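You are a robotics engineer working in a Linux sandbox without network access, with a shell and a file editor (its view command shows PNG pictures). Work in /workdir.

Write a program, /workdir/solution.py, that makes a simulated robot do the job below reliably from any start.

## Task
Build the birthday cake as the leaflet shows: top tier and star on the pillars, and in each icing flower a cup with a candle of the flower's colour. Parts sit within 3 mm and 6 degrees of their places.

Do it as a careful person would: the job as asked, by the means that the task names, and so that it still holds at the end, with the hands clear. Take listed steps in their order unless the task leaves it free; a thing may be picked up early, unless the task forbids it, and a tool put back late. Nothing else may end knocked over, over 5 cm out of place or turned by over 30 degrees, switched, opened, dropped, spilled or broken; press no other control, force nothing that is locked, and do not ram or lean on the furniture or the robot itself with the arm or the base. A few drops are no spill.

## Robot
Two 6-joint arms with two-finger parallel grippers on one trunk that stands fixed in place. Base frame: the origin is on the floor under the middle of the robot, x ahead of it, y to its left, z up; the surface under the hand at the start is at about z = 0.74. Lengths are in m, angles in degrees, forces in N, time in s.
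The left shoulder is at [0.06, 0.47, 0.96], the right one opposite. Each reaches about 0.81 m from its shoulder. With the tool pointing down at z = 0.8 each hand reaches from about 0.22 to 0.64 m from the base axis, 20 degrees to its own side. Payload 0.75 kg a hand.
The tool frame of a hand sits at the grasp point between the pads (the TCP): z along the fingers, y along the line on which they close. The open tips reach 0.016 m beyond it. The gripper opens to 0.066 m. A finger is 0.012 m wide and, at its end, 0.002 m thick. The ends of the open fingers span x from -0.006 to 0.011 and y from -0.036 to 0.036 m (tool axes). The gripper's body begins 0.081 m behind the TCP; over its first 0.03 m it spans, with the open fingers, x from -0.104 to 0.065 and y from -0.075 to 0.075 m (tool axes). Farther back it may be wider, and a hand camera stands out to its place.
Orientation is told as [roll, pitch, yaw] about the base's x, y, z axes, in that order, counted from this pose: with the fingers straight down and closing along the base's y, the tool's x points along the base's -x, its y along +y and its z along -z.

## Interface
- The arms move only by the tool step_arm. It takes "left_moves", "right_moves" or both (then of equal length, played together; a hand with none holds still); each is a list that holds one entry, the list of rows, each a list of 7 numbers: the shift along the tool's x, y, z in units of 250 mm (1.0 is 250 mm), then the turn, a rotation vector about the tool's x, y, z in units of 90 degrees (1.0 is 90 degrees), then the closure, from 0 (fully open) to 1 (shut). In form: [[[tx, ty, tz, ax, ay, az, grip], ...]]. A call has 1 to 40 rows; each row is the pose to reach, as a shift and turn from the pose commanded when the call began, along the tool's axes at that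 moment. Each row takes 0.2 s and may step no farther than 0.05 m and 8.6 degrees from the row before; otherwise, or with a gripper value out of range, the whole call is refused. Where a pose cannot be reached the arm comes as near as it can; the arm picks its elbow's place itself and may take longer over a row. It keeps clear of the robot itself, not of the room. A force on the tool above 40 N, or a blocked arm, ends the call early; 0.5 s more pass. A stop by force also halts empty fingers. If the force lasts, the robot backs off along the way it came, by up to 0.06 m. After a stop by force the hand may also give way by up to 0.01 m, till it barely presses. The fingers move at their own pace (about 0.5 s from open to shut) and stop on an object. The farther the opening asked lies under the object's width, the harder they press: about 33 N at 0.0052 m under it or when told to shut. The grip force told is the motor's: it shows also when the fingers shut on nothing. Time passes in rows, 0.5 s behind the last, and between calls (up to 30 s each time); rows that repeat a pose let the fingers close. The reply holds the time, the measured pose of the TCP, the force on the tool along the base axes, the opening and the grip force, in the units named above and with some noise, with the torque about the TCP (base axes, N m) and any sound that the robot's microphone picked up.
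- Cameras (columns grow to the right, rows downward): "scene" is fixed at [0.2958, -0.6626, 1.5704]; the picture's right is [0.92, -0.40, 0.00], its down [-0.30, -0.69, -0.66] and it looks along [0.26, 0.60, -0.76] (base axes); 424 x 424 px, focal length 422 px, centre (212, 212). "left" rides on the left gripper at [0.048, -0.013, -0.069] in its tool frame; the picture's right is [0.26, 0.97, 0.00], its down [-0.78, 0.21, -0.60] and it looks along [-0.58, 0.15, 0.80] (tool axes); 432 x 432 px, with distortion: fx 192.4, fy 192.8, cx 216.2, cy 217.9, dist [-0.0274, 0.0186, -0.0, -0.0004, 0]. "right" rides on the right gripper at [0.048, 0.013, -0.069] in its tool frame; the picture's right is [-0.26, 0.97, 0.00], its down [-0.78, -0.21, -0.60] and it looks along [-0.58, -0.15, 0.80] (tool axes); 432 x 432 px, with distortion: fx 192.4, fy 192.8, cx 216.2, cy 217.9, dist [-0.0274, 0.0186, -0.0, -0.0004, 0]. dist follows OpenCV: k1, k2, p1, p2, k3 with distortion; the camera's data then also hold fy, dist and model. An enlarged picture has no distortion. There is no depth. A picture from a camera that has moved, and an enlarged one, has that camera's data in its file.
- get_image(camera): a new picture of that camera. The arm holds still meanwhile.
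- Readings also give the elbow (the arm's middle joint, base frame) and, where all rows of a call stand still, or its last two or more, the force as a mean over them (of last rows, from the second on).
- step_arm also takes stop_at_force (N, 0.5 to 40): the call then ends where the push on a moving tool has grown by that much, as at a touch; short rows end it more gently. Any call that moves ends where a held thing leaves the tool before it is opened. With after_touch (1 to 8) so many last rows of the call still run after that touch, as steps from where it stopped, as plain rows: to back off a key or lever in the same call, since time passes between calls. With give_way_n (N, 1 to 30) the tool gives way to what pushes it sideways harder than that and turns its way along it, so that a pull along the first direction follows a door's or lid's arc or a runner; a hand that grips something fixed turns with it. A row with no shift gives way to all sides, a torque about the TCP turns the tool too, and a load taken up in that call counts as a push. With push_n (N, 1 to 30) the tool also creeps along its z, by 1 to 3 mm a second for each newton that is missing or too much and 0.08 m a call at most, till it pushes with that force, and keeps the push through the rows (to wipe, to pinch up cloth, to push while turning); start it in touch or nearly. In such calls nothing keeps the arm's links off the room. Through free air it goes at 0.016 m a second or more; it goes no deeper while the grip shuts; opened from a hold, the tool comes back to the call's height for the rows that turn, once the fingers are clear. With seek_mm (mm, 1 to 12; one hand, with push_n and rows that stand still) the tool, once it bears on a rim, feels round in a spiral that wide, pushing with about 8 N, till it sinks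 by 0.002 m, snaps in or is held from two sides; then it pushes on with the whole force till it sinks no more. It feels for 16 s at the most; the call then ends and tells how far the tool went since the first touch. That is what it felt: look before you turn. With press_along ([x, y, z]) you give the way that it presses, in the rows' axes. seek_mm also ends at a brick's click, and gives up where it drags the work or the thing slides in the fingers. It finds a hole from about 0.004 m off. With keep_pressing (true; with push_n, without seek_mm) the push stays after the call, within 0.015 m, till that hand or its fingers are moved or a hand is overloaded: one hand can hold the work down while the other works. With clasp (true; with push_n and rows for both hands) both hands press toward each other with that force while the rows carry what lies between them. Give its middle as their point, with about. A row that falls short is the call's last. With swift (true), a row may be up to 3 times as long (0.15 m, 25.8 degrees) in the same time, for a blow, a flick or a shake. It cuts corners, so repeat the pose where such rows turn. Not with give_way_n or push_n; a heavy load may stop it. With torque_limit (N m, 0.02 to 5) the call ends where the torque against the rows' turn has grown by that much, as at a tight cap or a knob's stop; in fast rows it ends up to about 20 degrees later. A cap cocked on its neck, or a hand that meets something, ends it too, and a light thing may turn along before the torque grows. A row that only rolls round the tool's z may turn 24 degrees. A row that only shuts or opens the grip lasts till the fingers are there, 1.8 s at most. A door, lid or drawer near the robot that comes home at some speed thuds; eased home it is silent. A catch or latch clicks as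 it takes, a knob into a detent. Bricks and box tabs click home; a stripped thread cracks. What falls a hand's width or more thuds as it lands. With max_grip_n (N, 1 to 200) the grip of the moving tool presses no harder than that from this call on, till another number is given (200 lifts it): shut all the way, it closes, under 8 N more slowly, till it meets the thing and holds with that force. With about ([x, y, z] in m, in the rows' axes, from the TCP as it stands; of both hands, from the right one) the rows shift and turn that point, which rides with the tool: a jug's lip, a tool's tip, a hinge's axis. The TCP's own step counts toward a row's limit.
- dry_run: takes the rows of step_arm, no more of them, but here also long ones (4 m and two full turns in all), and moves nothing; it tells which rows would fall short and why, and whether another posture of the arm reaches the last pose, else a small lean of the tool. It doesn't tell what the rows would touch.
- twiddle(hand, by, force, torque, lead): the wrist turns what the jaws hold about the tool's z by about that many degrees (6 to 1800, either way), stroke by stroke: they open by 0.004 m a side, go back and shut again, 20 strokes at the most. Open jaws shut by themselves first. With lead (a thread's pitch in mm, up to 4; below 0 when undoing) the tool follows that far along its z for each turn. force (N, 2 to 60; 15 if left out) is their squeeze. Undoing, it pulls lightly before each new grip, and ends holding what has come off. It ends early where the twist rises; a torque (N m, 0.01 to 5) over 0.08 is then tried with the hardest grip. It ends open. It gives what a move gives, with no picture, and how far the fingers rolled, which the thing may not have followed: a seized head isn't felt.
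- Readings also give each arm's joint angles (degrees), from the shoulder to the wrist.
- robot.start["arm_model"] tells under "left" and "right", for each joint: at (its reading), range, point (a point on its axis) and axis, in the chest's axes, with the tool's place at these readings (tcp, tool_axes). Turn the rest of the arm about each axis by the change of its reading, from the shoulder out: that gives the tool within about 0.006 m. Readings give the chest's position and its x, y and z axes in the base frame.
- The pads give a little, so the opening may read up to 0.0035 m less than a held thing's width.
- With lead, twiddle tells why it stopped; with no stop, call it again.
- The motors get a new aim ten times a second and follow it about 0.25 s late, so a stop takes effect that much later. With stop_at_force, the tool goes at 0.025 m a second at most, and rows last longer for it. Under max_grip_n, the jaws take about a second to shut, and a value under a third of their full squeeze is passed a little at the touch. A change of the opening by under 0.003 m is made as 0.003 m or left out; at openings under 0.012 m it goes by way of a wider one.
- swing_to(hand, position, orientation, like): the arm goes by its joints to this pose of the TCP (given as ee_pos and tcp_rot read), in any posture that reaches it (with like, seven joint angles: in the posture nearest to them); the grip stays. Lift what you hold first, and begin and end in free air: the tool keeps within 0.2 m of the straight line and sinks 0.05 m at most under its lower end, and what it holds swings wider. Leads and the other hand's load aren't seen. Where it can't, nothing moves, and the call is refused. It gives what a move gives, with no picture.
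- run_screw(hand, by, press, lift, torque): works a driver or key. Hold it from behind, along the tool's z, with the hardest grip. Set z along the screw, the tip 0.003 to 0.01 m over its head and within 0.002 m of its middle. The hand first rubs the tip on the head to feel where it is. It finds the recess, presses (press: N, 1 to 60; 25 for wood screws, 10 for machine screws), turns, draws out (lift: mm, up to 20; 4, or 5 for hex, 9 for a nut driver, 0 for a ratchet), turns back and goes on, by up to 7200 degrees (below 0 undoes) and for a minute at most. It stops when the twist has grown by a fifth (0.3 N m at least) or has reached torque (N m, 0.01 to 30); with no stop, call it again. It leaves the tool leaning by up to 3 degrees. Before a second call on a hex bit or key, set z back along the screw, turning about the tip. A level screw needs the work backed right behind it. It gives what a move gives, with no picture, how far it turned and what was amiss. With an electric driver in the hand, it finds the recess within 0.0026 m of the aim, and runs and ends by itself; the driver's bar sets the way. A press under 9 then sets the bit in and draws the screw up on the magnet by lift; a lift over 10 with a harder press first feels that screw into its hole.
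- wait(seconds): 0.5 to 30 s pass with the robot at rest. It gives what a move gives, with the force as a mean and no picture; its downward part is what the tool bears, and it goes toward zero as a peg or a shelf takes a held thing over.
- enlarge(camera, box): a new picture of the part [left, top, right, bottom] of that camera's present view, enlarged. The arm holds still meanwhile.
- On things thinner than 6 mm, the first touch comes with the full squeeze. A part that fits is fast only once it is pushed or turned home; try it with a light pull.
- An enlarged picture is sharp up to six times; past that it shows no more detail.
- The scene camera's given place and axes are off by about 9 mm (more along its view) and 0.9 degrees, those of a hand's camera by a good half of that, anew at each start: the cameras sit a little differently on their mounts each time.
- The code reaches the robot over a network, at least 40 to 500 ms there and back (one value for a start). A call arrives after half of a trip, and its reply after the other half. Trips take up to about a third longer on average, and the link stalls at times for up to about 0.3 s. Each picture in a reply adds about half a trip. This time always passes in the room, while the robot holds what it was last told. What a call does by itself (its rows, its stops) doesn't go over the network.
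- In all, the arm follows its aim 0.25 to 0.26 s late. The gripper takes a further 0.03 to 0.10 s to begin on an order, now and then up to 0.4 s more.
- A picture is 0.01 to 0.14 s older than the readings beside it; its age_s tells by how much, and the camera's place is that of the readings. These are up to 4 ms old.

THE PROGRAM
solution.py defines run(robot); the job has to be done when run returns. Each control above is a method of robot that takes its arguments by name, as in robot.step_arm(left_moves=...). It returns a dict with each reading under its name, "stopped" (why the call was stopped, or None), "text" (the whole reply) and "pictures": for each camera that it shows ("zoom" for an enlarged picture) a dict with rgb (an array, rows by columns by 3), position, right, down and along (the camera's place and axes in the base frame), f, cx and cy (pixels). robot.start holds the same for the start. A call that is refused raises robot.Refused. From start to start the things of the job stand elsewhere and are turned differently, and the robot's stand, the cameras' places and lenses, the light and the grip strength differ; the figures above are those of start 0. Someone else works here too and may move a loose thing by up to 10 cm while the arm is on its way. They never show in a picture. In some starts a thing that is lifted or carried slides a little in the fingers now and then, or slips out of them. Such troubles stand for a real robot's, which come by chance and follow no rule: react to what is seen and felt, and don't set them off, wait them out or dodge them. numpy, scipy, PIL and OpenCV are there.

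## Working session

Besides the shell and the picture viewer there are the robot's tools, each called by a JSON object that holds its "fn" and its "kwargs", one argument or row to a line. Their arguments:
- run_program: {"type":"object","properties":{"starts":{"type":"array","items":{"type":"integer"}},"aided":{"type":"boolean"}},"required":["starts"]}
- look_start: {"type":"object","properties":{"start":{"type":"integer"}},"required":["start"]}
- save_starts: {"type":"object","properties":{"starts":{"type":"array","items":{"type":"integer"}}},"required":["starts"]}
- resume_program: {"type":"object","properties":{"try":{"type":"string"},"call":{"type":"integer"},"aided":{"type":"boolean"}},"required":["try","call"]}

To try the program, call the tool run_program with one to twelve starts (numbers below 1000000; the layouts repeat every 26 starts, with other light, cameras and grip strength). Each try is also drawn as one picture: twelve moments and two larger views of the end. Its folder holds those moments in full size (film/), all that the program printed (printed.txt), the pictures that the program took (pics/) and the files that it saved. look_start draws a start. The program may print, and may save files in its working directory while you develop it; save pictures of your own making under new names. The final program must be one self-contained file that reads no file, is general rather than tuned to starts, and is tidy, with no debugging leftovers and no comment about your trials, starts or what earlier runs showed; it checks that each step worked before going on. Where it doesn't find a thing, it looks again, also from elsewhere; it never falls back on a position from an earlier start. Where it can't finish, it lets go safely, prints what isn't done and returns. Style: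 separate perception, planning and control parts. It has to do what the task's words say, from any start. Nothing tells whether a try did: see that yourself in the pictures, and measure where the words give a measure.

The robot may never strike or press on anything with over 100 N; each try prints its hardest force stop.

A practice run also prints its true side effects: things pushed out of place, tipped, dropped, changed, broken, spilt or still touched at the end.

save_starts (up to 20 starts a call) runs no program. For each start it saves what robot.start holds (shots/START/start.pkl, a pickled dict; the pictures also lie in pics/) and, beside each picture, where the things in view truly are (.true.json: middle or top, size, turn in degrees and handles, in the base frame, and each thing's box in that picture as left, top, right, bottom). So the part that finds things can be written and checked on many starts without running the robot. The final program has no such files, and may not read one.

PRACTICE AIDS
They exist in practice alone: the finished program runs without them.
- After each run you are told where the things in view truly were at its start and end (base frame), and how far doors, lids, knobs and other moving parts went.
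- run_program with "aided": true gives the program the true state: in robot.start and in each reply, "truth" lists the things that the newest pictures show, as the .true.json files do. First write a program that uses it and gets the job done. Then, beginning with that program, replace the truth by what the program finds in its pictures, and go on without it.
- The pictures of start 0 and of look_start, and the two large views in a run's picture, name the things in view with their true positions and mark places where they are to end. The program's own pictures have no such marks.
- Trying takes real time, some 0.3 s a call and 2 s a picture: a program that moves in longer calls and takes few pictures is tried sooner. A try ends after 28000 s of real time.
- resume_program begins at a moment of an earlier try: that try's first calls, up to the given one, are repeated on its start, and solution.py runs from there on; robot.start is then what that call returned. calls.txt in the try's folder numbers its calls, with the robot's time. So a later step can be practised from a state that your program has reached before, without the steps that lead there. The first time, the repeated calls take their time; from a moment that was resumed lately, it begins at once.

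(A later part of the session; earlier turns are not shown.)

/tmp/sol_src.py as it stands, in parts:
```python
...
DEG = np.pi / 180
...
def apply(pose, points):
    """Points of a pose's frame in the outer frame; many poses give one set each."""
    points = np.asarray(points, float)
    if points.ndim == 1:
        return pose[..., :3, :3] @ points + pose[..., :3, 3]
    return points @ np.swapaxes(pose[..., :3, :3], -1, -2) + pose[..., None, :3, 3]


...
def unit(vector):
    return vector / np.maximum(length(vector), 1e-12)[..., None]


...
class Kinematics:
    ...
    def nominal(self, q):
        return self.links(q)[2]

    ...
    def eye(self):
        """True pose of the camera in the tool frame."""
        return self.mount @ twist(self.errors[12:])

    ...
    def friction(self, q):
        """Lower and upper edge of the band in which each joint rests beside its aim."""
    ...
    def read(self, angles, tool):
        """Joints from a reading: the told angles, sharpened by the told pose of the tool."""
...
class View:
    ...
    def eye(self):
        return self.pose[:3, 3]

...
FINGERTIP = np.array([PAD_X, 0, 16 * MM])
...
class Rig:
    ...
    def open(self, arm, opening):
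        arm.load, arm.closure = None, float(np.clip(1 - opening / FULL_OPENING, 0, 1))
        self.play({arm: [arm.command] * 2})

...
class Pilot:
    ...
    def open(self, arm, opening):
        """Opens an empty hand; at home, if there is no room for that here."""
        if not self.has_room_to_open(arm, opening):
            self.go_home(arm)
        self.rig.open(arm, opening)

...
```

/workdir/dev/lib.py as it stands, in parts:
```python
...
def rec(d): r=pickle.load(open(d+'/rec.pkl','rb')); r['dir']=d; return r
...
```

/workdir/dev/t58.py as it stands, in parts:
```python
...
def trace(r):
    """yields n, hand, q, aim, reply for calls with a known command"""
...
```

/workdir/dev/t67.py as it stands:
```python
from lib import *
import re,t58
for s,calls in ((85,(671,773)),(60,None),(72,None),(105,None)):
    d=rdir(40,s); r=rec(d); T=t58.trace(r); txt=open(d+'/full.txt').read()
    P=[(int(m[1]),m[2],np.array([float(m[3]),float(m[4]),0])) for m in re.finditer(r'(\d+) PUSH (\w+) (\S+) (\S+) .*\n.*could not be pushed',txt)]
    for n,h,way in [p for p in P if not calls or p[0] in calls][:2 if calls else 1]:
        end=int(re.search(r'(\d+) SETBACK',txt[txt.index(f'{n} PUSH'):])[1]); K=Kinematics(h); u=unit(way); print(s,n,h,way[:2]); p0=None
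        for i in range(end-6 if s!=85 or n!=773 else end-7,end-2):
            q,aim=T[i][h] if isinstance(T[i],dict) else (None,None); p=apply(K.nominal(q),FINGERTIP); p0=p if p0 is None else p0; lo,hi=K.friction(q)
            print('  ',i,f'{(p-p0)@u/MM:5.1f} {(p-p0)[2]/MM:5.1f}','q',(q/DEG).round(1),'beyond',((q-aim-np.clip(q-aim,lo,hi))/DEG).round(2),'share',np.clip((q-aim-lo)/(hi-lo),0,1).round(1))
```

```bash
cd /workdir/dev; sed -i 's/T=t58.trace(r)/T={n:{h:(q,a)} for n,h,K,q,a,p in t58.trace(r)}/; s/for i in range(end-6 if s!=85 or n!=773 else end-7,end-2):/for i in range(end-5,end-1):/' t67.py; python3 t67.py 2>&1 | tail -32 | cut -c1-200
```

```text
85 671 right [-30.6  25.7]
   680   0.0   0.0 q [ 19.4  66.8  49.5  62.9  52.6 -94.5] beyond [ 0.    0.    0.07  0.1   0.   -0.13] share [0.7 0.  1.  1.  0.1 0. ]
   681   0.2  -2.1 q [ 19.4  66.8  50.1  63.4  52.2 -95.3] beyond [-0.06  0.    0.    0.    0.    0.  ] share [0.  0.1 0.5 0.7 0.6 0.2]
   682  10.7   0.3 q [ 20.4  65.6  52.3  64.5  51.  -96.4] beyond [ 0.    0.05 -0.07 -0.02  0.    0.1 ] share [0.  1.  0.  0.  0.7 1. ]
   683  14.0   2.8 q [ 20.7  64.6  53.9  65.   50.4 -96.7] beyond [-0.86  0.   -0.28 -0.13  0.    0.24] share [0.  0.9 0.  0.  0.6 1. ]
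85 773 right [-52.  30.]
   782   0.0   0.0 q [22.3 68.6 39.6 41.3 72.  84.7] beyond [ 0.   -0.23  0.85  0.21 -0.54 -0.14] share [1. 0. 1. 1. 0. 0.]
   783  10.4   2.5 q [23.2 66.5 43.5 41.9 70.1 84.3] beyond [-0.04  0.    0.    0.    0.    0.  ] share [0.  0.9 0.5 0.6 0.3 0. ]
   784  11.6   4.3 q [23.3 65.6 44.9 41.9 69.5 84.2] beyond [-0.96  0.   -0.43 -0.22  0.    0.02] share [0.  0.9 0.  0.  0.8 1. ]
   785  18.1   6.5 q [23.8 64.6 46.6 42.4 68.7 84. ] beyond [-1.37  0.    0.   -0.1  -0.04  0.  ] share [0.  0.6 0.1 0.  0.  0.9]
60 714 right [-43.3  25. ]
   722   0.0   0.0 q [  20.8   65.8   51.3   62.    59.1 -101.7] beyond [ 0.07 -0.08  0.17 -0.04  0.    0.11] share [1.  0.  1.  0.  0.5 1. ]
   723  -0.4  -1.8 q [  20.8   65.9   51.3   62.    59.  -102. ] beyond [ 0.07 -0.3   0.31 -0.17  0.    0.05] share [1.  0.  1.  0.  0.5 1. ]
   724   9.6  -4.0 q [  21.6   64.7   54.5   63.2   57.5 -103.1] beyond [-0.1   0.19 -0.08 -0.22  0.22  0.11] share [0. 1. 0. 0. 1. 1.]
   725  13.3   3.1 q [  22.1   62.9   56.9   64.6   55.9 -104.3] beyond [-0.72  0.    0.    0.06 -0.19  0.  ] share [0.  0.8 0.5 1.  0.  0.1]
72 994 right [-46.   38.6]
   1004   0.0   0.0 q [ 22.1  67.6  48.3  59.5  48.8 -90.7] beyond [ 0.    0.    0.   -0.41  0.    0.42] share [0.4 0.3 0.1 0.  0.8 1. ]
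   1005  10.9  -2.1 q [ 23.   66.7  50.7  60.9  47.7 -92. ] beyond [-0.1   0.07  0.    0.    0.    0.  ] share [0.  1.  0.5 0.9 0.7 0. ]
   1006  11.9   0.6 q [ 23.2  65.8  51.8  60.6  47.1 -91.7] beyond [-1.15  0.    0.    0.    0.    0.  ] share [0.  0.9 0.1 0.2 0.6 0.3]
   1007  24.7   6.9 q [ 24.4  65.2  52.1  61.1  46.8 -92. ] beyond [-1.05  0.    0.   -0.39  0.    0.32] share [0.  0.7 0.1 0.  0.1 1. ]
105 686 left [-46.  -38.6]
   697   0.0   0.0 q [-21.1  61.8  60.7 -66.1  45.8  99.6] beyond [ 0.   -0.12  0.29 -0.07  0.    0.14] share [0.8 0.  1.  0.  0.4 1. ]
   698   9.0  -1.8 q [-21.9  61.5  61.5 -65.6  45.5  98.8] beyond [ 0.15  0.35 -0.4   0.07  0.4   0.  ] share [1. 1. 0. 1. 1. 1.]
   699  11.4  -1.4 q [-22.4  60.5  63.4 -67.   43.8  99.9] beyond [ 1.04  0.16 -0.02  0.   -0.05  0.  ] share [1.  1.  0.  0.9 0.  0.3]
   700  24.0   5.5 q [-23.4  60.1  63.2 -66.8  44.5  99.4] beyond [ 0.97  0.    0.    0.   -0.25  0.  ] share [1.  0.9 0.9 0.4 0.  0.6]
```

```bash
cd /workdir/dev; cat > t68.py <<'EOF'
from lib import *
import re,t58
D=[]
for d in glob.glob('/workdir/runs/040_*'):
    r=rec(d); txt=open(d+'/full.txt').read()
    if 'PUSH' not in txt: continue
    T={n:(h,K,q,a) for n,h,K,q,a,p in t58.trace(r)}
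    for m in re.finditer(r'(\d+) PUSH (\w+) (\S+) (\S+) .*\n(.*)',txt):
        n=int(m[1]); u=unit(np.array([float(m[3]),float(m[4]),0])); ns=m[5].count('s: '); nd=m[5].count('d: ')
        sw=next((i for i in range(n,n+20) if r['log'][i-1]['name']=='swing_to' and i in T and T[i][0]==m[2] and all(r['log'][j]['name']=='step_arm' for j in range(i,i+3+nd+ns)) and apply(T[i+2+nd][1].nominal(T[i+2+nd][2]),FINGERTIP)[2]<.775 and r['log'][i+2+nd+ns]['name']!='swing_to'),None) if ns else None
        if sw is None: continue
        for k,i in enumerate(range(sw+4+nd,sw+4+nd+ns)):
            h,K,q,a=T[i]; q0=T[i-1][2]; lo,hi=K.friction(q); J=(apply(K.nominal(q+np.eye(6)*1e-4),FINGERTIP)-apply(K.nominal(q),FINGERTIP))/1e-4
            D.append((k,(q-a-(lo+hi)/2)/DEG,(hi-lo)/2/DEG,(q-q0)/DEG,J@u,J[:,2]))
k,off,half,mv,lev,jz=map(np.array,zip(*D)); print(len(k))
for j in range(5):
    s=(k>0)&(np.abs(mv[:,j])>.12); A=np.c_[-np.sign(mv[s,j])*half[s,j],-lev[s,j],np.ones(s.sum())]; x=np.linalg.lstsq(A,off[s,j],rcond=None)[0]
    print('J',j+1,s.sum(),'band x, give, bias',x.round(2),'rms',(off[s,j]-A@x).std().round(2),'half',half[s,j].mean().round(2),'|lev|',np.abs(lev[s,j]).mean().round(2),'jz',np.abs(jz[s,j]).mean().round(2),'corr',np.corrcoef(A[:,0],A[:,1])[0,1].round(2))
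EOF
python3 t68.py
```

```text
402
J 1 280 band x, give, bias [4.28 0.71 0.05] rms 0.39 half 0.13 |lev| 0.53 jz 0.0 corr 0.98
J 2 268 band x, give, bias [ 0.93  0.01 -0.13] rms 0.38 half 1.3 |lev| 0.09 jz 0.58 corr -0.72
J 3 298 band x, give, bias [0.89 0.75 0.08] rms 0.34 half 0.45 |lev| 0.13 jz 0.3 corr 0.72
J 4 247 band x, give, bias [ 0.53  2.77 -0.01] rms 0.28 half 0.17 |lev| 0.12 jz 0.09 corr -0.01
J 5 271 band x, give, bias [ 0.79  1.17 -0.01] rms 0.28 half 0.25 |lev| 0.1 jz 0.02 corr -0.58
```

```bash
cd /workdir; ls; wc src/*.py; ls dev | head -100
```

```text
dev
mont.py
pics
runs
shots
solution.py
src
start0
   206   1070   8405 src/a_geometry.py
   463   3074  22590 src/b_models.py
   218   1451  11950 src/c_fitting.py
   356   2406  19216 src/d_finding.py
   206   1362  10786 src/f_planning.py
   405   2746  23487 src/g_moves.py
   313   1794  15375 src/h_control.py
   366   1971  18468 src/i_scout.py
   159    829   8191 src/j_handling.py
   136    527   5935 src/k_job.py
  2828  17230 144403 total
build.sh
caketop.npy
cal1.py
cal2.py
cal3.py
cal4.py
common.py
e1.py
e10.py
e2.py
e3.py
e4.py
e5.py
e6.py
e7.py
e8.py
e9.py
ed.py
feas.py
fine.pkl
fr.py
gripview.py
kin.py
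lg.py
lg.sh
lib.py
obs5.pkl
old_h_job.py
old_i_handling.py
partview.py
prof.py
res.sh
sb.sh
seqs.pkl
shim.py
show.py
sight6.pkl
sim.py
src_v1
src_v2
src_v3
src_v4
src_v5
t1.py
t10.py
t11.py
t12.py
t13.py
t14.py
t15.py
t16.py
t17.py
t18.py
t19.py
t2.py
t20.py
t21.py
t22.py
t23.py
t24.py
t25.py
t26.py
t27.py
t28.py
t29.py
t3.py
t30.py
t31.py
t32.py
t33.py
t34.py
t35.py
t36.py
t37.py
t38.py
t39.py
t4.py
t40.py
t41.py
t42.py
t43.py
t44.py
t45.py
t46.py
t47.py
t48.py
t49.py
t5.py
t50.py
t51.py
t52.py
t53.py
t54.py
t55.py
t56.py
t57.py
t58.py
t59.py
t6.py
t60.py
```

```bash
cd /workdir; cat src/k_*.py; cat src/i_*.py
```

```text
class Job:
    """Builds the cake move by move, and gets over setbacks."""

    STEPS, SETBACKS = 160, 45

    def __init__(self, robot):
        self.rig, self.world = Rig(robot), World()
        self.pilot = Pilot(self.rig, self.world)
        self.scout = Scout(self.pilot)
        self.handler = Handler(self.scout)
        self.setbacks, self.tries_with_load, self.surveys = 0, 0, 0
        self.cake_in_doubt, self.inspected = False, False
        self.pusher = None    # the arm that has pushed the cake since it was last seen

    def build(self):
        for _ in range(self.STEPS):
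            self.pilot.site = None
            try:
                if self.setbacks > self.SETBACKS or not self.advance():
                    return
            except (Trouble, np.linalg.LinAlgError) as trouble:
                self.note(trouble)

    def note(self, trouble):
        print(f"Setback: {trouble}.")
        LOG('SETBACK', str(trouble))
        self.setbacks += 1
        self.cake_in_doubt |= isinstance(trouble, CakeMoved)
        if self.pilot.site is not None:
            self.world.failures.append(self.pilot.site)
        if isinstance(trouble, Lost):
            self.world.loose = [part for part in self.world.loose if part is not trouble.part]
            self.world.lost.append(trouble.part)

    def advance(self):
        """Does the next thing that is due; returns False if there is none."""
        world, places = self.world, self.world.open_places()
        holder = next((arm for arm in self.rig.arms if arm.load), None)
        if world.cake_home is None:
            with self.pilot.keeping_high():
                self.scout.calibrate()
        elif self.pusher:
            self.scout.locate_cake(self.pusher)
            self.pusher = None
        elif self.cake_in_doubt:
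            self.follow_cake(holder)
        elif holder:
            self.carry_out(self.way_on(holder, places))
        elif world.lost:
            with self.pilot.keeping_high():
                self.scout.search(world.lost.pop())
        elif places and not world.parts_for(places[0]):
            self.supply(places[0])
        elif places:
            self.carry_out(self.plan(lambda planner: planner.next_move(places)))
        elif length(world.cake.pose[:3, 3] - world.cake_home) > 0.03:
            self.carry_out(self.plan(lambda planner: planner.push(world.cake_home, 0.09)))
        elif not self.inspected:
            self.scout.inspect()
            self.inspected = True
        else:
            return False
        return True

    def supply(self, place):
        """Looks over the table for a part for a place, each time from elsewhere; in the end, gives the place up."""
        if self.surveys == len(SURVEY_DISTANCES) or self.world.missing(place) <= 0:
            return self.world.give_up(place)
        self.surveys += 1
        with self.pilot.keeping_high():
            self.scout.survey(SURVEY_DISTANCES[self.surveys - 1], fallen=self.surveys > 1)
        CHECKPOINT('surveyed')

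    def plan(self, question):
        return easiest(self.rig.arms, self.world, question)

    def way_on(self, arm, places):
        """What to do with a part in a hand: put it in, pass it on, fetch the cake nearer, or lay it down."""
        part = arm.load
        places = [place for place in places if place.takes(part)]
        questions = [lambda planner: planner.onward(arm, places) or planner.handover(places, part),
                     lambda planner: planner.push(WITHIN_REACH, 0.06),
                     lambda planner: part.kind.rolls and planner.handover([], part)]
        self.tries_with_load += 1
        for question in questions if places and self.tries_with_load < (9 if part.kind.rolls else 5) else ():
            with contextlib.suppress(Trouble):
                return self.plan(question)
        return self.plan(lambda planner: planner.setting_down(arm))

    def carry_out(self, move):
        CHECKPOINT('move')
        if isinstance(move, Push):
            LOG('PUSH', move.arm.hand, move.way / MM)
            self.pusher = move.arm
            return self.handler.push(move)
        LOG('TRANSFER', move.arm.hand, move.part.name, move.part.centre / MM, move.place or ('HAND' if move.sequel else 'LAY'), move.goal[:3, 3] / MM, float(move.cost), (move.part.kind.grips + move.part.kind.other_grips).index(move.grip))
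        if not move.arm.load:
            self.tries_with_load = 0 if move.sequel else 1
            self.handler.take(move)
        if move.place:
            self.handler.put(move)
        elif move.sequel:
            self.handler.hand_over(move)
        else:
            self.handler.lay(move)

    def follow_cake(self, holder):
        """Finds a cake that someone else has moved; it may stay where they put it."""
        world, before = self.world, self.world.cake.pose[:3, 3].copy()
        self.cake_in_doubt = False
        if holder:
            self.pilot.go_home(holder)
        self.scout.locate_cake(self.rig.other(holder) if holder else self.pilot.nearest_arm(before))
        if length(world.cake.pose[:3, 3] - before) > 0.02:
            world.cake_home = world.cake.pose[:3, 3].copy()

    def finish(self):
        """Lays down what is still held, takes the hands clear, and tells what is not done."""
        for arm in self.rig.arms:
            with contextlib.suppress(Trouble):
                if arm.load:
                    self.handler.lay(self.plan(lambda planner: planner.setting_down(arm)))
            with contextlib.suppress(Trouble):
                self.pilot.go_home(arm)
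        undone = [str(place) for place in self.world.places if not place.part]
        if not undone and not self.inspected:
            undone.append("setting the cake back and looking it over")
        print(f"Not done: {', '.join(undone)}." if undone else "The cake is built.")


def run(robot):
    job = Job(robot)
    job.build()
    job.finish()


# ======================================================================================
# The job: getting about, and looking for things
# ======================================================================================

class CakeMoved(Trouble):
    """The cake is not where it was."""


class Pilot:
    """Leads the arms through the free room."""

    def __init__(self, rig, world):
        self.rig, self.world = rig, world
        self.site = None    # the tool pose of the latest fine work

    def obstacles(self, arm):
        return self.world.around() + self.world.unseen + arm_things(self.rig.other(arm))

    def go(self, arm, goal):
        """Goes to a posture; the other arm makes way if it has to, unless it is showing a part."""
        other = self.rig.other(arm)
        if np.abs(goal - arm.q).max() < 1 * DEG:
            return
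        if other.load and goal is not arm.home:
            return self.travel(arm, goal)
        with contextlib.suppress(NoWay):
            if room(arm, goal, arm_things(other)) > 0.01:
                return self.travel(arm, goal)
        self.travel(other, other.home)
        self.travel(arm, goal)

    def travel(self, arm, goal):
        self.rig.travel(arm, route(arm, goal, self.obstacles(arm)))

    def go_home(self, arm):
        self.go(arm, arm.home)

    def has_room_to_open(self, arm, opening):
        return opening < arm.opening + 2 * MM or room(arm, arm.q, self.obstacles(arm), opening) > 4 * MM

    def open(self, arm, opening):
        """Opens an empty hand; at home, if there is no room for that here."""
        if not self.has_room_to_open(arm, opening):
            self.go_home(arm)
        self.rig.open(arm, opening)

    @contextlib.contextmanager
    def keeping_high(self):
        """Keeps the hands above all that may lie on the table unseen."""
        low_things = Thing("low things", LOW_THINGS, np.eye(4))
        for arm in self.rig.arms:
            if room(arm, arm.q, [low_things]) < 0:
                self.go_home(arm)
        self.world.unseen.append(low_things)
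        try:
            yield
        finally:
            self.world.unseen.remove(low_things)

    def hover(self, arm, tool, height):
        """Goes to a height over a tool pose, ready for fine work."""
        self.site = tool
        arm.guess_command()
        self.go(arm, arm.postures(shift(height * Z) @ tool))
        self.rig.resume(arm)

    def go_to_look(self, arm, postures):
        """Goes to one of the first few postures that can be reached."""
        for q in itertools.islice(postures, 0, 16, 4):
            with contextlib.suppress(NoWay):
                self.go(arm, q)
                if arm.closure == 1 and not arm.load and self.has_room_to_open(arm, FULL_OPENING):
                    self.rig.open(arm, FULL_OPENING)
                return
        raise NoWay(f"the {arm.hand} camera cannot be brought to look there")

    def face(self, arm, target, distances):
        """Brings the camera to look steeply down at a point."""
        q, eyes = viewpoints(arm, target, distances)
        cost = travel_time(q, arm.q) + 2 * np.maximum(0, 0.8 - unit(eyes - target)[:, 2])
        self.go_to_look(arm, (q[index] for index in first_with_room(arm, q, cost, self.obstacles(arm))))

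    def watch(self, arm, points, steepness, other_eyes=(), distances=(0.15, 0.19, 0.24), reserved=()):
        """Brings the camera to where points show well, and not as they do from other eyes.

        The arm stays out of the reserved room, which is given as things.
        """
        obstacles = [*self.obstacles(arm), *reserved]
        scenery = self.world.things() + arm_things(self.rig.other(arm))[:3]
        self.go_to_look(arm, good_viewpoints(arm, points, distances, steepness, obstacles, scenery, other_eyes))

    def nearest_arm(self, point):
        """The arm on the side of a point; the other one is sent out of its way."""
        arm = min(self.rig.arms, key=lambda arm: length(arm.kinematics.shoulder - point))
        self.make_way(arm, point)
        return arm

    def make_way(self, arm, point):
        if length(self.rig.other(arm).tool[:3, 3] - point) < 0.35:
            self.go_home(self.rig.other(arm))


SURVEY_DISTANCES = [(0.26, 0.33), (0.21, 0.26), (0.3, 0.38), (0.18, 0.22), (0.24, 0.3), (0.2, 0.34)]


class Scout:
    """Finds the things on the table, and finds them again."""

    def __init__(self, pilot):
        self.pilot, self.rig, self.world = pilot, pilot.rig, pilot.world

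    def calibrate(self):
        """Finds the cake, and learns the errors of both arms by looking at it from all sides."""
        pilot, cake, (left, right) = self.pilot, self.world.cake, self.rig.arms
        calibration = Calibration(self.rig.arms)
        for arm in self.rig.arms:
            self.rig.open(arm, FULL_OPENING)
            pilot.go_home(arm)
        self.search_cake(right, calibration)
        self.world.unseen.append(Thing("backdrop", BACKDROP, shift(X * cake.pose[0, 3])))
        for arm, wanted in ((right, 9), (left, 10), (right, 1)):
            got = 0
            for _ in range(3):
                for q in varied_viewpoints(arm, cake.pose[:3, 3], pilot.obstacles(arm), wanted - got):
                    pilot.go(arm, q)
                    view = self.rig.picture(arm, cake.pose[:3, 3], 0.11)
                    got += self.take_sighting(arm, calibration, view, cake.pose[:3, 3], 0.06)
                if got >= 0.8 * wanted:
                    break
                self.search_cake(arm, calibration)
            else:
                raise Trouble(f"the {arm.hand} arm could not be calibrated")
            LOG('calibrated', arm.hand, got, len(calibration.cakes))
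            pilot.go_home(arm)
        self.world.cake_home = cake.pose[:3, 3].copy()

    def search_cake(self, arm, calibration):
        for x, y in ((0.42, -0.1), (0.54, -0.08), (0.45, 0.08), (0.45, -0.28), (0.32, 0.0), (0.62, 0.1)):
            target = np.array([x, y, CAKE_TOP])
            self.pilot.face(arm, target, (0.3, 0.36))
            if self.take_sighting(arm, calibration, self.rig.picture(arm), target, 0.25):
                return
        raise Trouble("the cake was not found")

    def take_sighting(self, arm, calibration, view, around, spread):
        cake = self.world.cake
        match, rough = cake_by_colour([view], around, spread)
        guess = sight_cake(view, facing_like(rough, cake.pose)) if match > 0.35 else None
        if guess:
            earlier = sum(sighting[0] is arm for sighting in calibration.sightings)
            allowed = max(0.012, 0.05 - 0.01 * earlier)
            moved = cake.pose is None or length(guess.thing.pose[:3, 3] - cake.pose[:3, 3]) > allowed
            calibration.add(arm, view, guess, moved)
            cake.pose = calibration.solve()
        return guess is not None

    def overview(self, middle, spread, distances, count):
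        """Views from above of a square of the table."""
        middle, views = np.r_[middle[:2], BOARD_TOP], []
        arm = self.pilot.nearest_arm(middle)
        for q in covering_viewpoints(arm, middle, spread, distances, self.pilot.obstacles(arm), count):
            self.pilot.go(arm, q)
            views.append(self.rig.picture(arm))
        LOG('overview', *views)
        return views

    def survey(self, distances, fallen):
        """Looks over the table on both sides of the cake, and examines what may be a missing part."""
        world, views = self.world, []
        for side in (1, -1):
            views += self.overview(world.cake.pose[:3, 3] + 0.32 * side * Y, 0.24, distances, 5)
        if not world.named("board"):
            world.fixtures += find_fixtures(views, world.cake)
            LOG('fixtures', *[f.name for f in world.fixtures[1:]])
        if world.named("leaflet"):
            world.unseen = [thing for thing in world.unseen if thing.name != "backdrop"]
        for step in sorted(world.steps, key=lambda step: -step[0].kind.shape.radius):
            if world.missing(step[0]) > 0:
                self.gather(step[0], views, (0.15, -0.75), (0.9, 0.75), fallen)

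    def gather(self, place, views, low, high, fallen=False):
        """Examines what looks like a missing part for a place, till none is missing."""
        misses = 0
        for vote, point in candidates(views, self.world, place.name, place.colour, low, high, fallen):
            if self.world.missing(place) <= 0 or misses == 4:
                break
            if clearance(self.world.loose, point) > 2 * MM:
                part = self.examine(place.name, point)
                LOG('examined', place, float(vote), point / MM, part and part.colour, part is not None)
                if part:
                    self.world.loose.append(part)
                misses += part is None

    def examine(self, name, point, spread=0.012):
        """The part that close views from several sides show at a point, or None."""
        kind, world, views = KINDS[name], self.world, []
        arm = self.pilot.nearest_arm(point)
        for steepness in (0.8, 0.7, 0.55, 0.7):
            try:
                self.pilot.watch(arm, point[None] + 5 * MM * Z, steepness, [view.eye for view in views[-2:]])
            except NoWay:
                return None
            views.append(self.rig.picture(arm, point, kind.shape.radius + spread))
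            if len(views) > 1:
                guess = fit_part(name, resting_poses(world, kind, point), views[-3:], world.things(), spread)
                part, middle = guess.thing, apply(guess.thing.pose, kind.middle)
                LOG('  fit', guess)
                if guess.score > 0.68 and length((middle - point)[:2]) < 1.5 * spread:
                    LOG('examine', *views, extra=[part])
                    part.colour = colour_of(part, views) if name == "candle" else None
                    return part if clearance(world.loose, part.centre) > 2 * MM else None
                if guess.score < 0.4:
                    break
                point = middle
        LOG('examine', *views, extra=[part])
        return None

    def locate_cake(self, arm):
        """Finds the cake again, with all that sits on it, after it has been moved."""
        world, views = self.world, []
        for distances, spread in (((0.2, 0.25), 0.03), ((0.28, 0.34), 0.14), ((0.28, 0.34), 0.2), ((0.2, 0.25), 0.2)):
            expected = world.cake.pose
            self.pilot.watch(arm, apply(expected, FLOWERS), 0.85, [view.eye for view in views[-1:]], distances)
            views.append(self.rig.picture(arm, expected[:3, 3], 0.09 + spread))
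            match, rough = cake_by_colour(views[-2:], expected[:3, 3], spread)
            if match > 0.3:
                world.move_cake(facing_like(rough, expected))
                for tolerance in (4 * MM, 1.5 * MM):
                    guess = Guess(world.cake, (4, 4, 0.3), (0.05, 0.05, 4), pivot=world.cake.pose[:3, 3])
                    self.refit([guess], views[-1:], tolerance)
                LOG('cake', float(match), guess, difference(world.cake.pose, expected), views[-1])
                if guess.score > 0.5 and guess.seen > 80:
                    return
                world.move_cake(expected)
        raise Trouble("the cake was not found")

    def refit(self, guesses, views, tolerance):
        """Refines guesses; seated parts that are not among them go along with the cake."""
        world, before = self.world, self.world.cake.pose
        refine(guesses, views, world.things() + [arm.load for arm in self.rig.arms if arm.load], tolerance)
        for part in set(world.seated()) - {guess.thing for guess in guesses}:
            part.pose = world.cake.pose @ inverse(before) @ part.pose

    def confirm(self, arm, part):
        """Checks that a loose part is still where it was seen, and corrects its pose."""
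        view = self.rig.picture(arm, part.centre, part.shape.radius + 8 * MM)
        guess = fit_again(part, [view], self.world.around([part]))
        LOG('confirm', guess, difference(guess.thing.pose, part.pose), view)
        if guess.seen > 20 and guess.score < 0.55:
            raise Lost(part, "is no longer where it was")
        part.pose = guess.thing.pose

    def both_views(self, part, place):
        """What the two cameras show of a part and the place for it."""
        middle = (part.centre + self.world.seat(place)[:3, 3]) / 2
        return [self.rig.picture(arm, middle, max(0.055, part.shape.radius + 0.015)) for arm in self.rig.arms]

    def measure(self, guess, place, views):
        """Refines a guess of a part together with what bears it in its place."""
        cake = self.world.cake
        bases = [Guess(cake, (1, 1, 0.3), (0.05, 0.05, 0.5), pivot=cake.pose[:3, 3])]
        if place.support:
            bases.append(Guess(place.support.part, (1, 1, 0.5), 0.5))
        self.refit([guess] + bases, views, 1.2 * MM)
        LOG('measure', *[x for g in [guess] + bases for x in (g, g.departure())], *views[-2:])
        if sum(base.seen for base in bases) > 40 and all(base.score < 0.35 for base in bases):
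            raise CakeMoved("the cake is no longer where it was")

    def post_watcher(self, arm, place, other_eyes=()):
        """Brings the other camera to see a held part over its place, across the plane in which it can swing."""
        part, seat = arm.load, self.world.seat(place)
        shown = apply(seat, part.kind.watched)
        in_plane = shown.mean(0) + np.cross(arm.tool[:3, 1], Z)
        lowered = letting_go(arm, shift((seat - part.pose)[2, 3] * Z) @ arm.tool)
        self.pilot.watch(self.rig.other(arm), shown, 0.5, [arm.eye, in_plane, *other_eyes],
                         (0.17, 0.21, 0.26, 0.32), lowered)

    def measure_held(self, arm, place, thorough=False):
        """Measures a held part and its place; if thorough, from a further side where two views leave doubt."""
        part, views = arm.load, []
        for _ in range(1 + thorough):
            if views:
                self.post_watcher(arm, place, [self.rig.other(arm).eye])
            views += self.both_views(part, place)
            part.pose = fit_held(part, arm.tool, views, self.world.things()).thing.pose
            guess = Guess(part, (2, 0.7, 2), (1.5, 4, 1.5), arm.tool[:3, :3], apply(arm.tool, PADS))
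            self.measure(guess, place, views)
            LOG('slid', difference(part.pose, arm.tool @ arm.hold), 'doubt', float(guess.doubt(part.kind.tip) / MM))
            if guess.score > 0.5 and guess.doubt(part.kind.tip) < 0.33 * MM:
                break
        if guess.score < 0.4:
            raise Trouble(f"the {part.name} does not show well in the fingers")
        arm.hold = inverse(arm.tool) @ part.pose

    def measure_offered(self, giver, taker):
        """Measures a part in one hand; returns the shift to where the other arm has it."""
        part = giver.load
        views = [self.rig.picture(arm, part.centre, part.shape.radius + 0.015) for arm in (giver, taker)]
        guess, mismatch = fit_offered(part, giver.tool, *views)
        LOG('offered', guess, difference(guess.thing.pose, part.pose), mismatch / MM, *views, extra=[guess.thing])
        if guess.score < 0.6:
            raise Trouble(f"the {part.name} does not show well in the fingers")
        part.pose, giver.hold = guess.thing.pose, inverse(giver.tool) @ guess.thing.pose
        return mismatch

    def check_seat(self, place):
        """Sees that a place's part sits as it should; if not, it counts as loose or lost."""
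        part, expected = place.part, place.part.pose
        for look in range(3):
            part.pose = expected
            if look:
                self.surround(apply(expected, part.kind.middle))
            guess = Guess(part, 2, 3)
            self.measure(guess, place, self.both_views(part, place))
            if guess.score > 0.45 and self.world.is_seat(place, part.pose):
                return
        self.reject(place, guess)

    def reject(self, place, guess):
        """Counts a place's part as loose, or as lost if the last fit does not show it."""
        part = place.part
        self.world.vacate(place)
        if guess.score < 0.6:
            raise Lost(part, "is not seen in its place")
        part.pose = guess.thing.pose
        self.world.loose.append(part)
        raise Trouble(f"the {place} does not sit right")

    def surround(self, point):
        """Brings both cameras to look at a point from new sides."""
        eyes = [arm.eye for arm in self.rig.arms]
        for arm in self.rig.arms:
            self.pilot.watch(arm, point[None], 0.6, eyes[-2:])
            eyes.append(arm.eye)

    def look_over(self, places, middle, radius):
        """Views places from four sides; returns those whose parts seem amiss, each with its fit."""
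        views = []
        for _ in range(2):
            self.surround(middle)
            views += [self.rig.picture(arm, middle, radius) for arm in self.rig.arms]
        fits = zip(places, fit_seated(self.world, places, views))
        LOG('inspected', *views)
        return [(place, fit) for place, fit in fits if LOG('fit', place, fit) or fit.score < 0.6 or not self.world.is_seat(place, fit.thing.pose, 4 * MM)]

    def inspect(self):
        """Looks over the upper parts of the finished cake, and more closely at those that seem amiss."""
        upper = [place for place in self.world.places if place.part and place.name not in ("pillar", "cup")]
        for suspect, _ in self.look_over(upper, self.world.cake.pose[:3, 3] + 0.05 * Z, 0.1):
            for place, fit in self.look_over([suspect], apply(suspect.part.pose, suspect.kind.middle), 0.06):
                if fit.score > 0.7:
                    self.reject(place, fit)
                self.check_seat(place)

    def search(self, part):
        """Looks for a part that was lost: where it was last, round about, and all over the table."""
        world, point = self.world, apply(part.pose, part.kind.middle)
        place = next(place for place in world.places if place.takes(part))
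        if point[2] < BOARD_TOP + 0.04 and (found := self.examine(part.name, point)):
            world.loose.append(found)
        for spread, distances in ((0.13, (0.18, 0.22)), (0.25, (0.24, 0.3))):
            if world.missing(place) > 0:
                views = self.overview(point, spread, distances, 4)
                self.gather(place, views, point[:2] - 1.3 * spread, point[:2] + 1.3 * spread, True)
```

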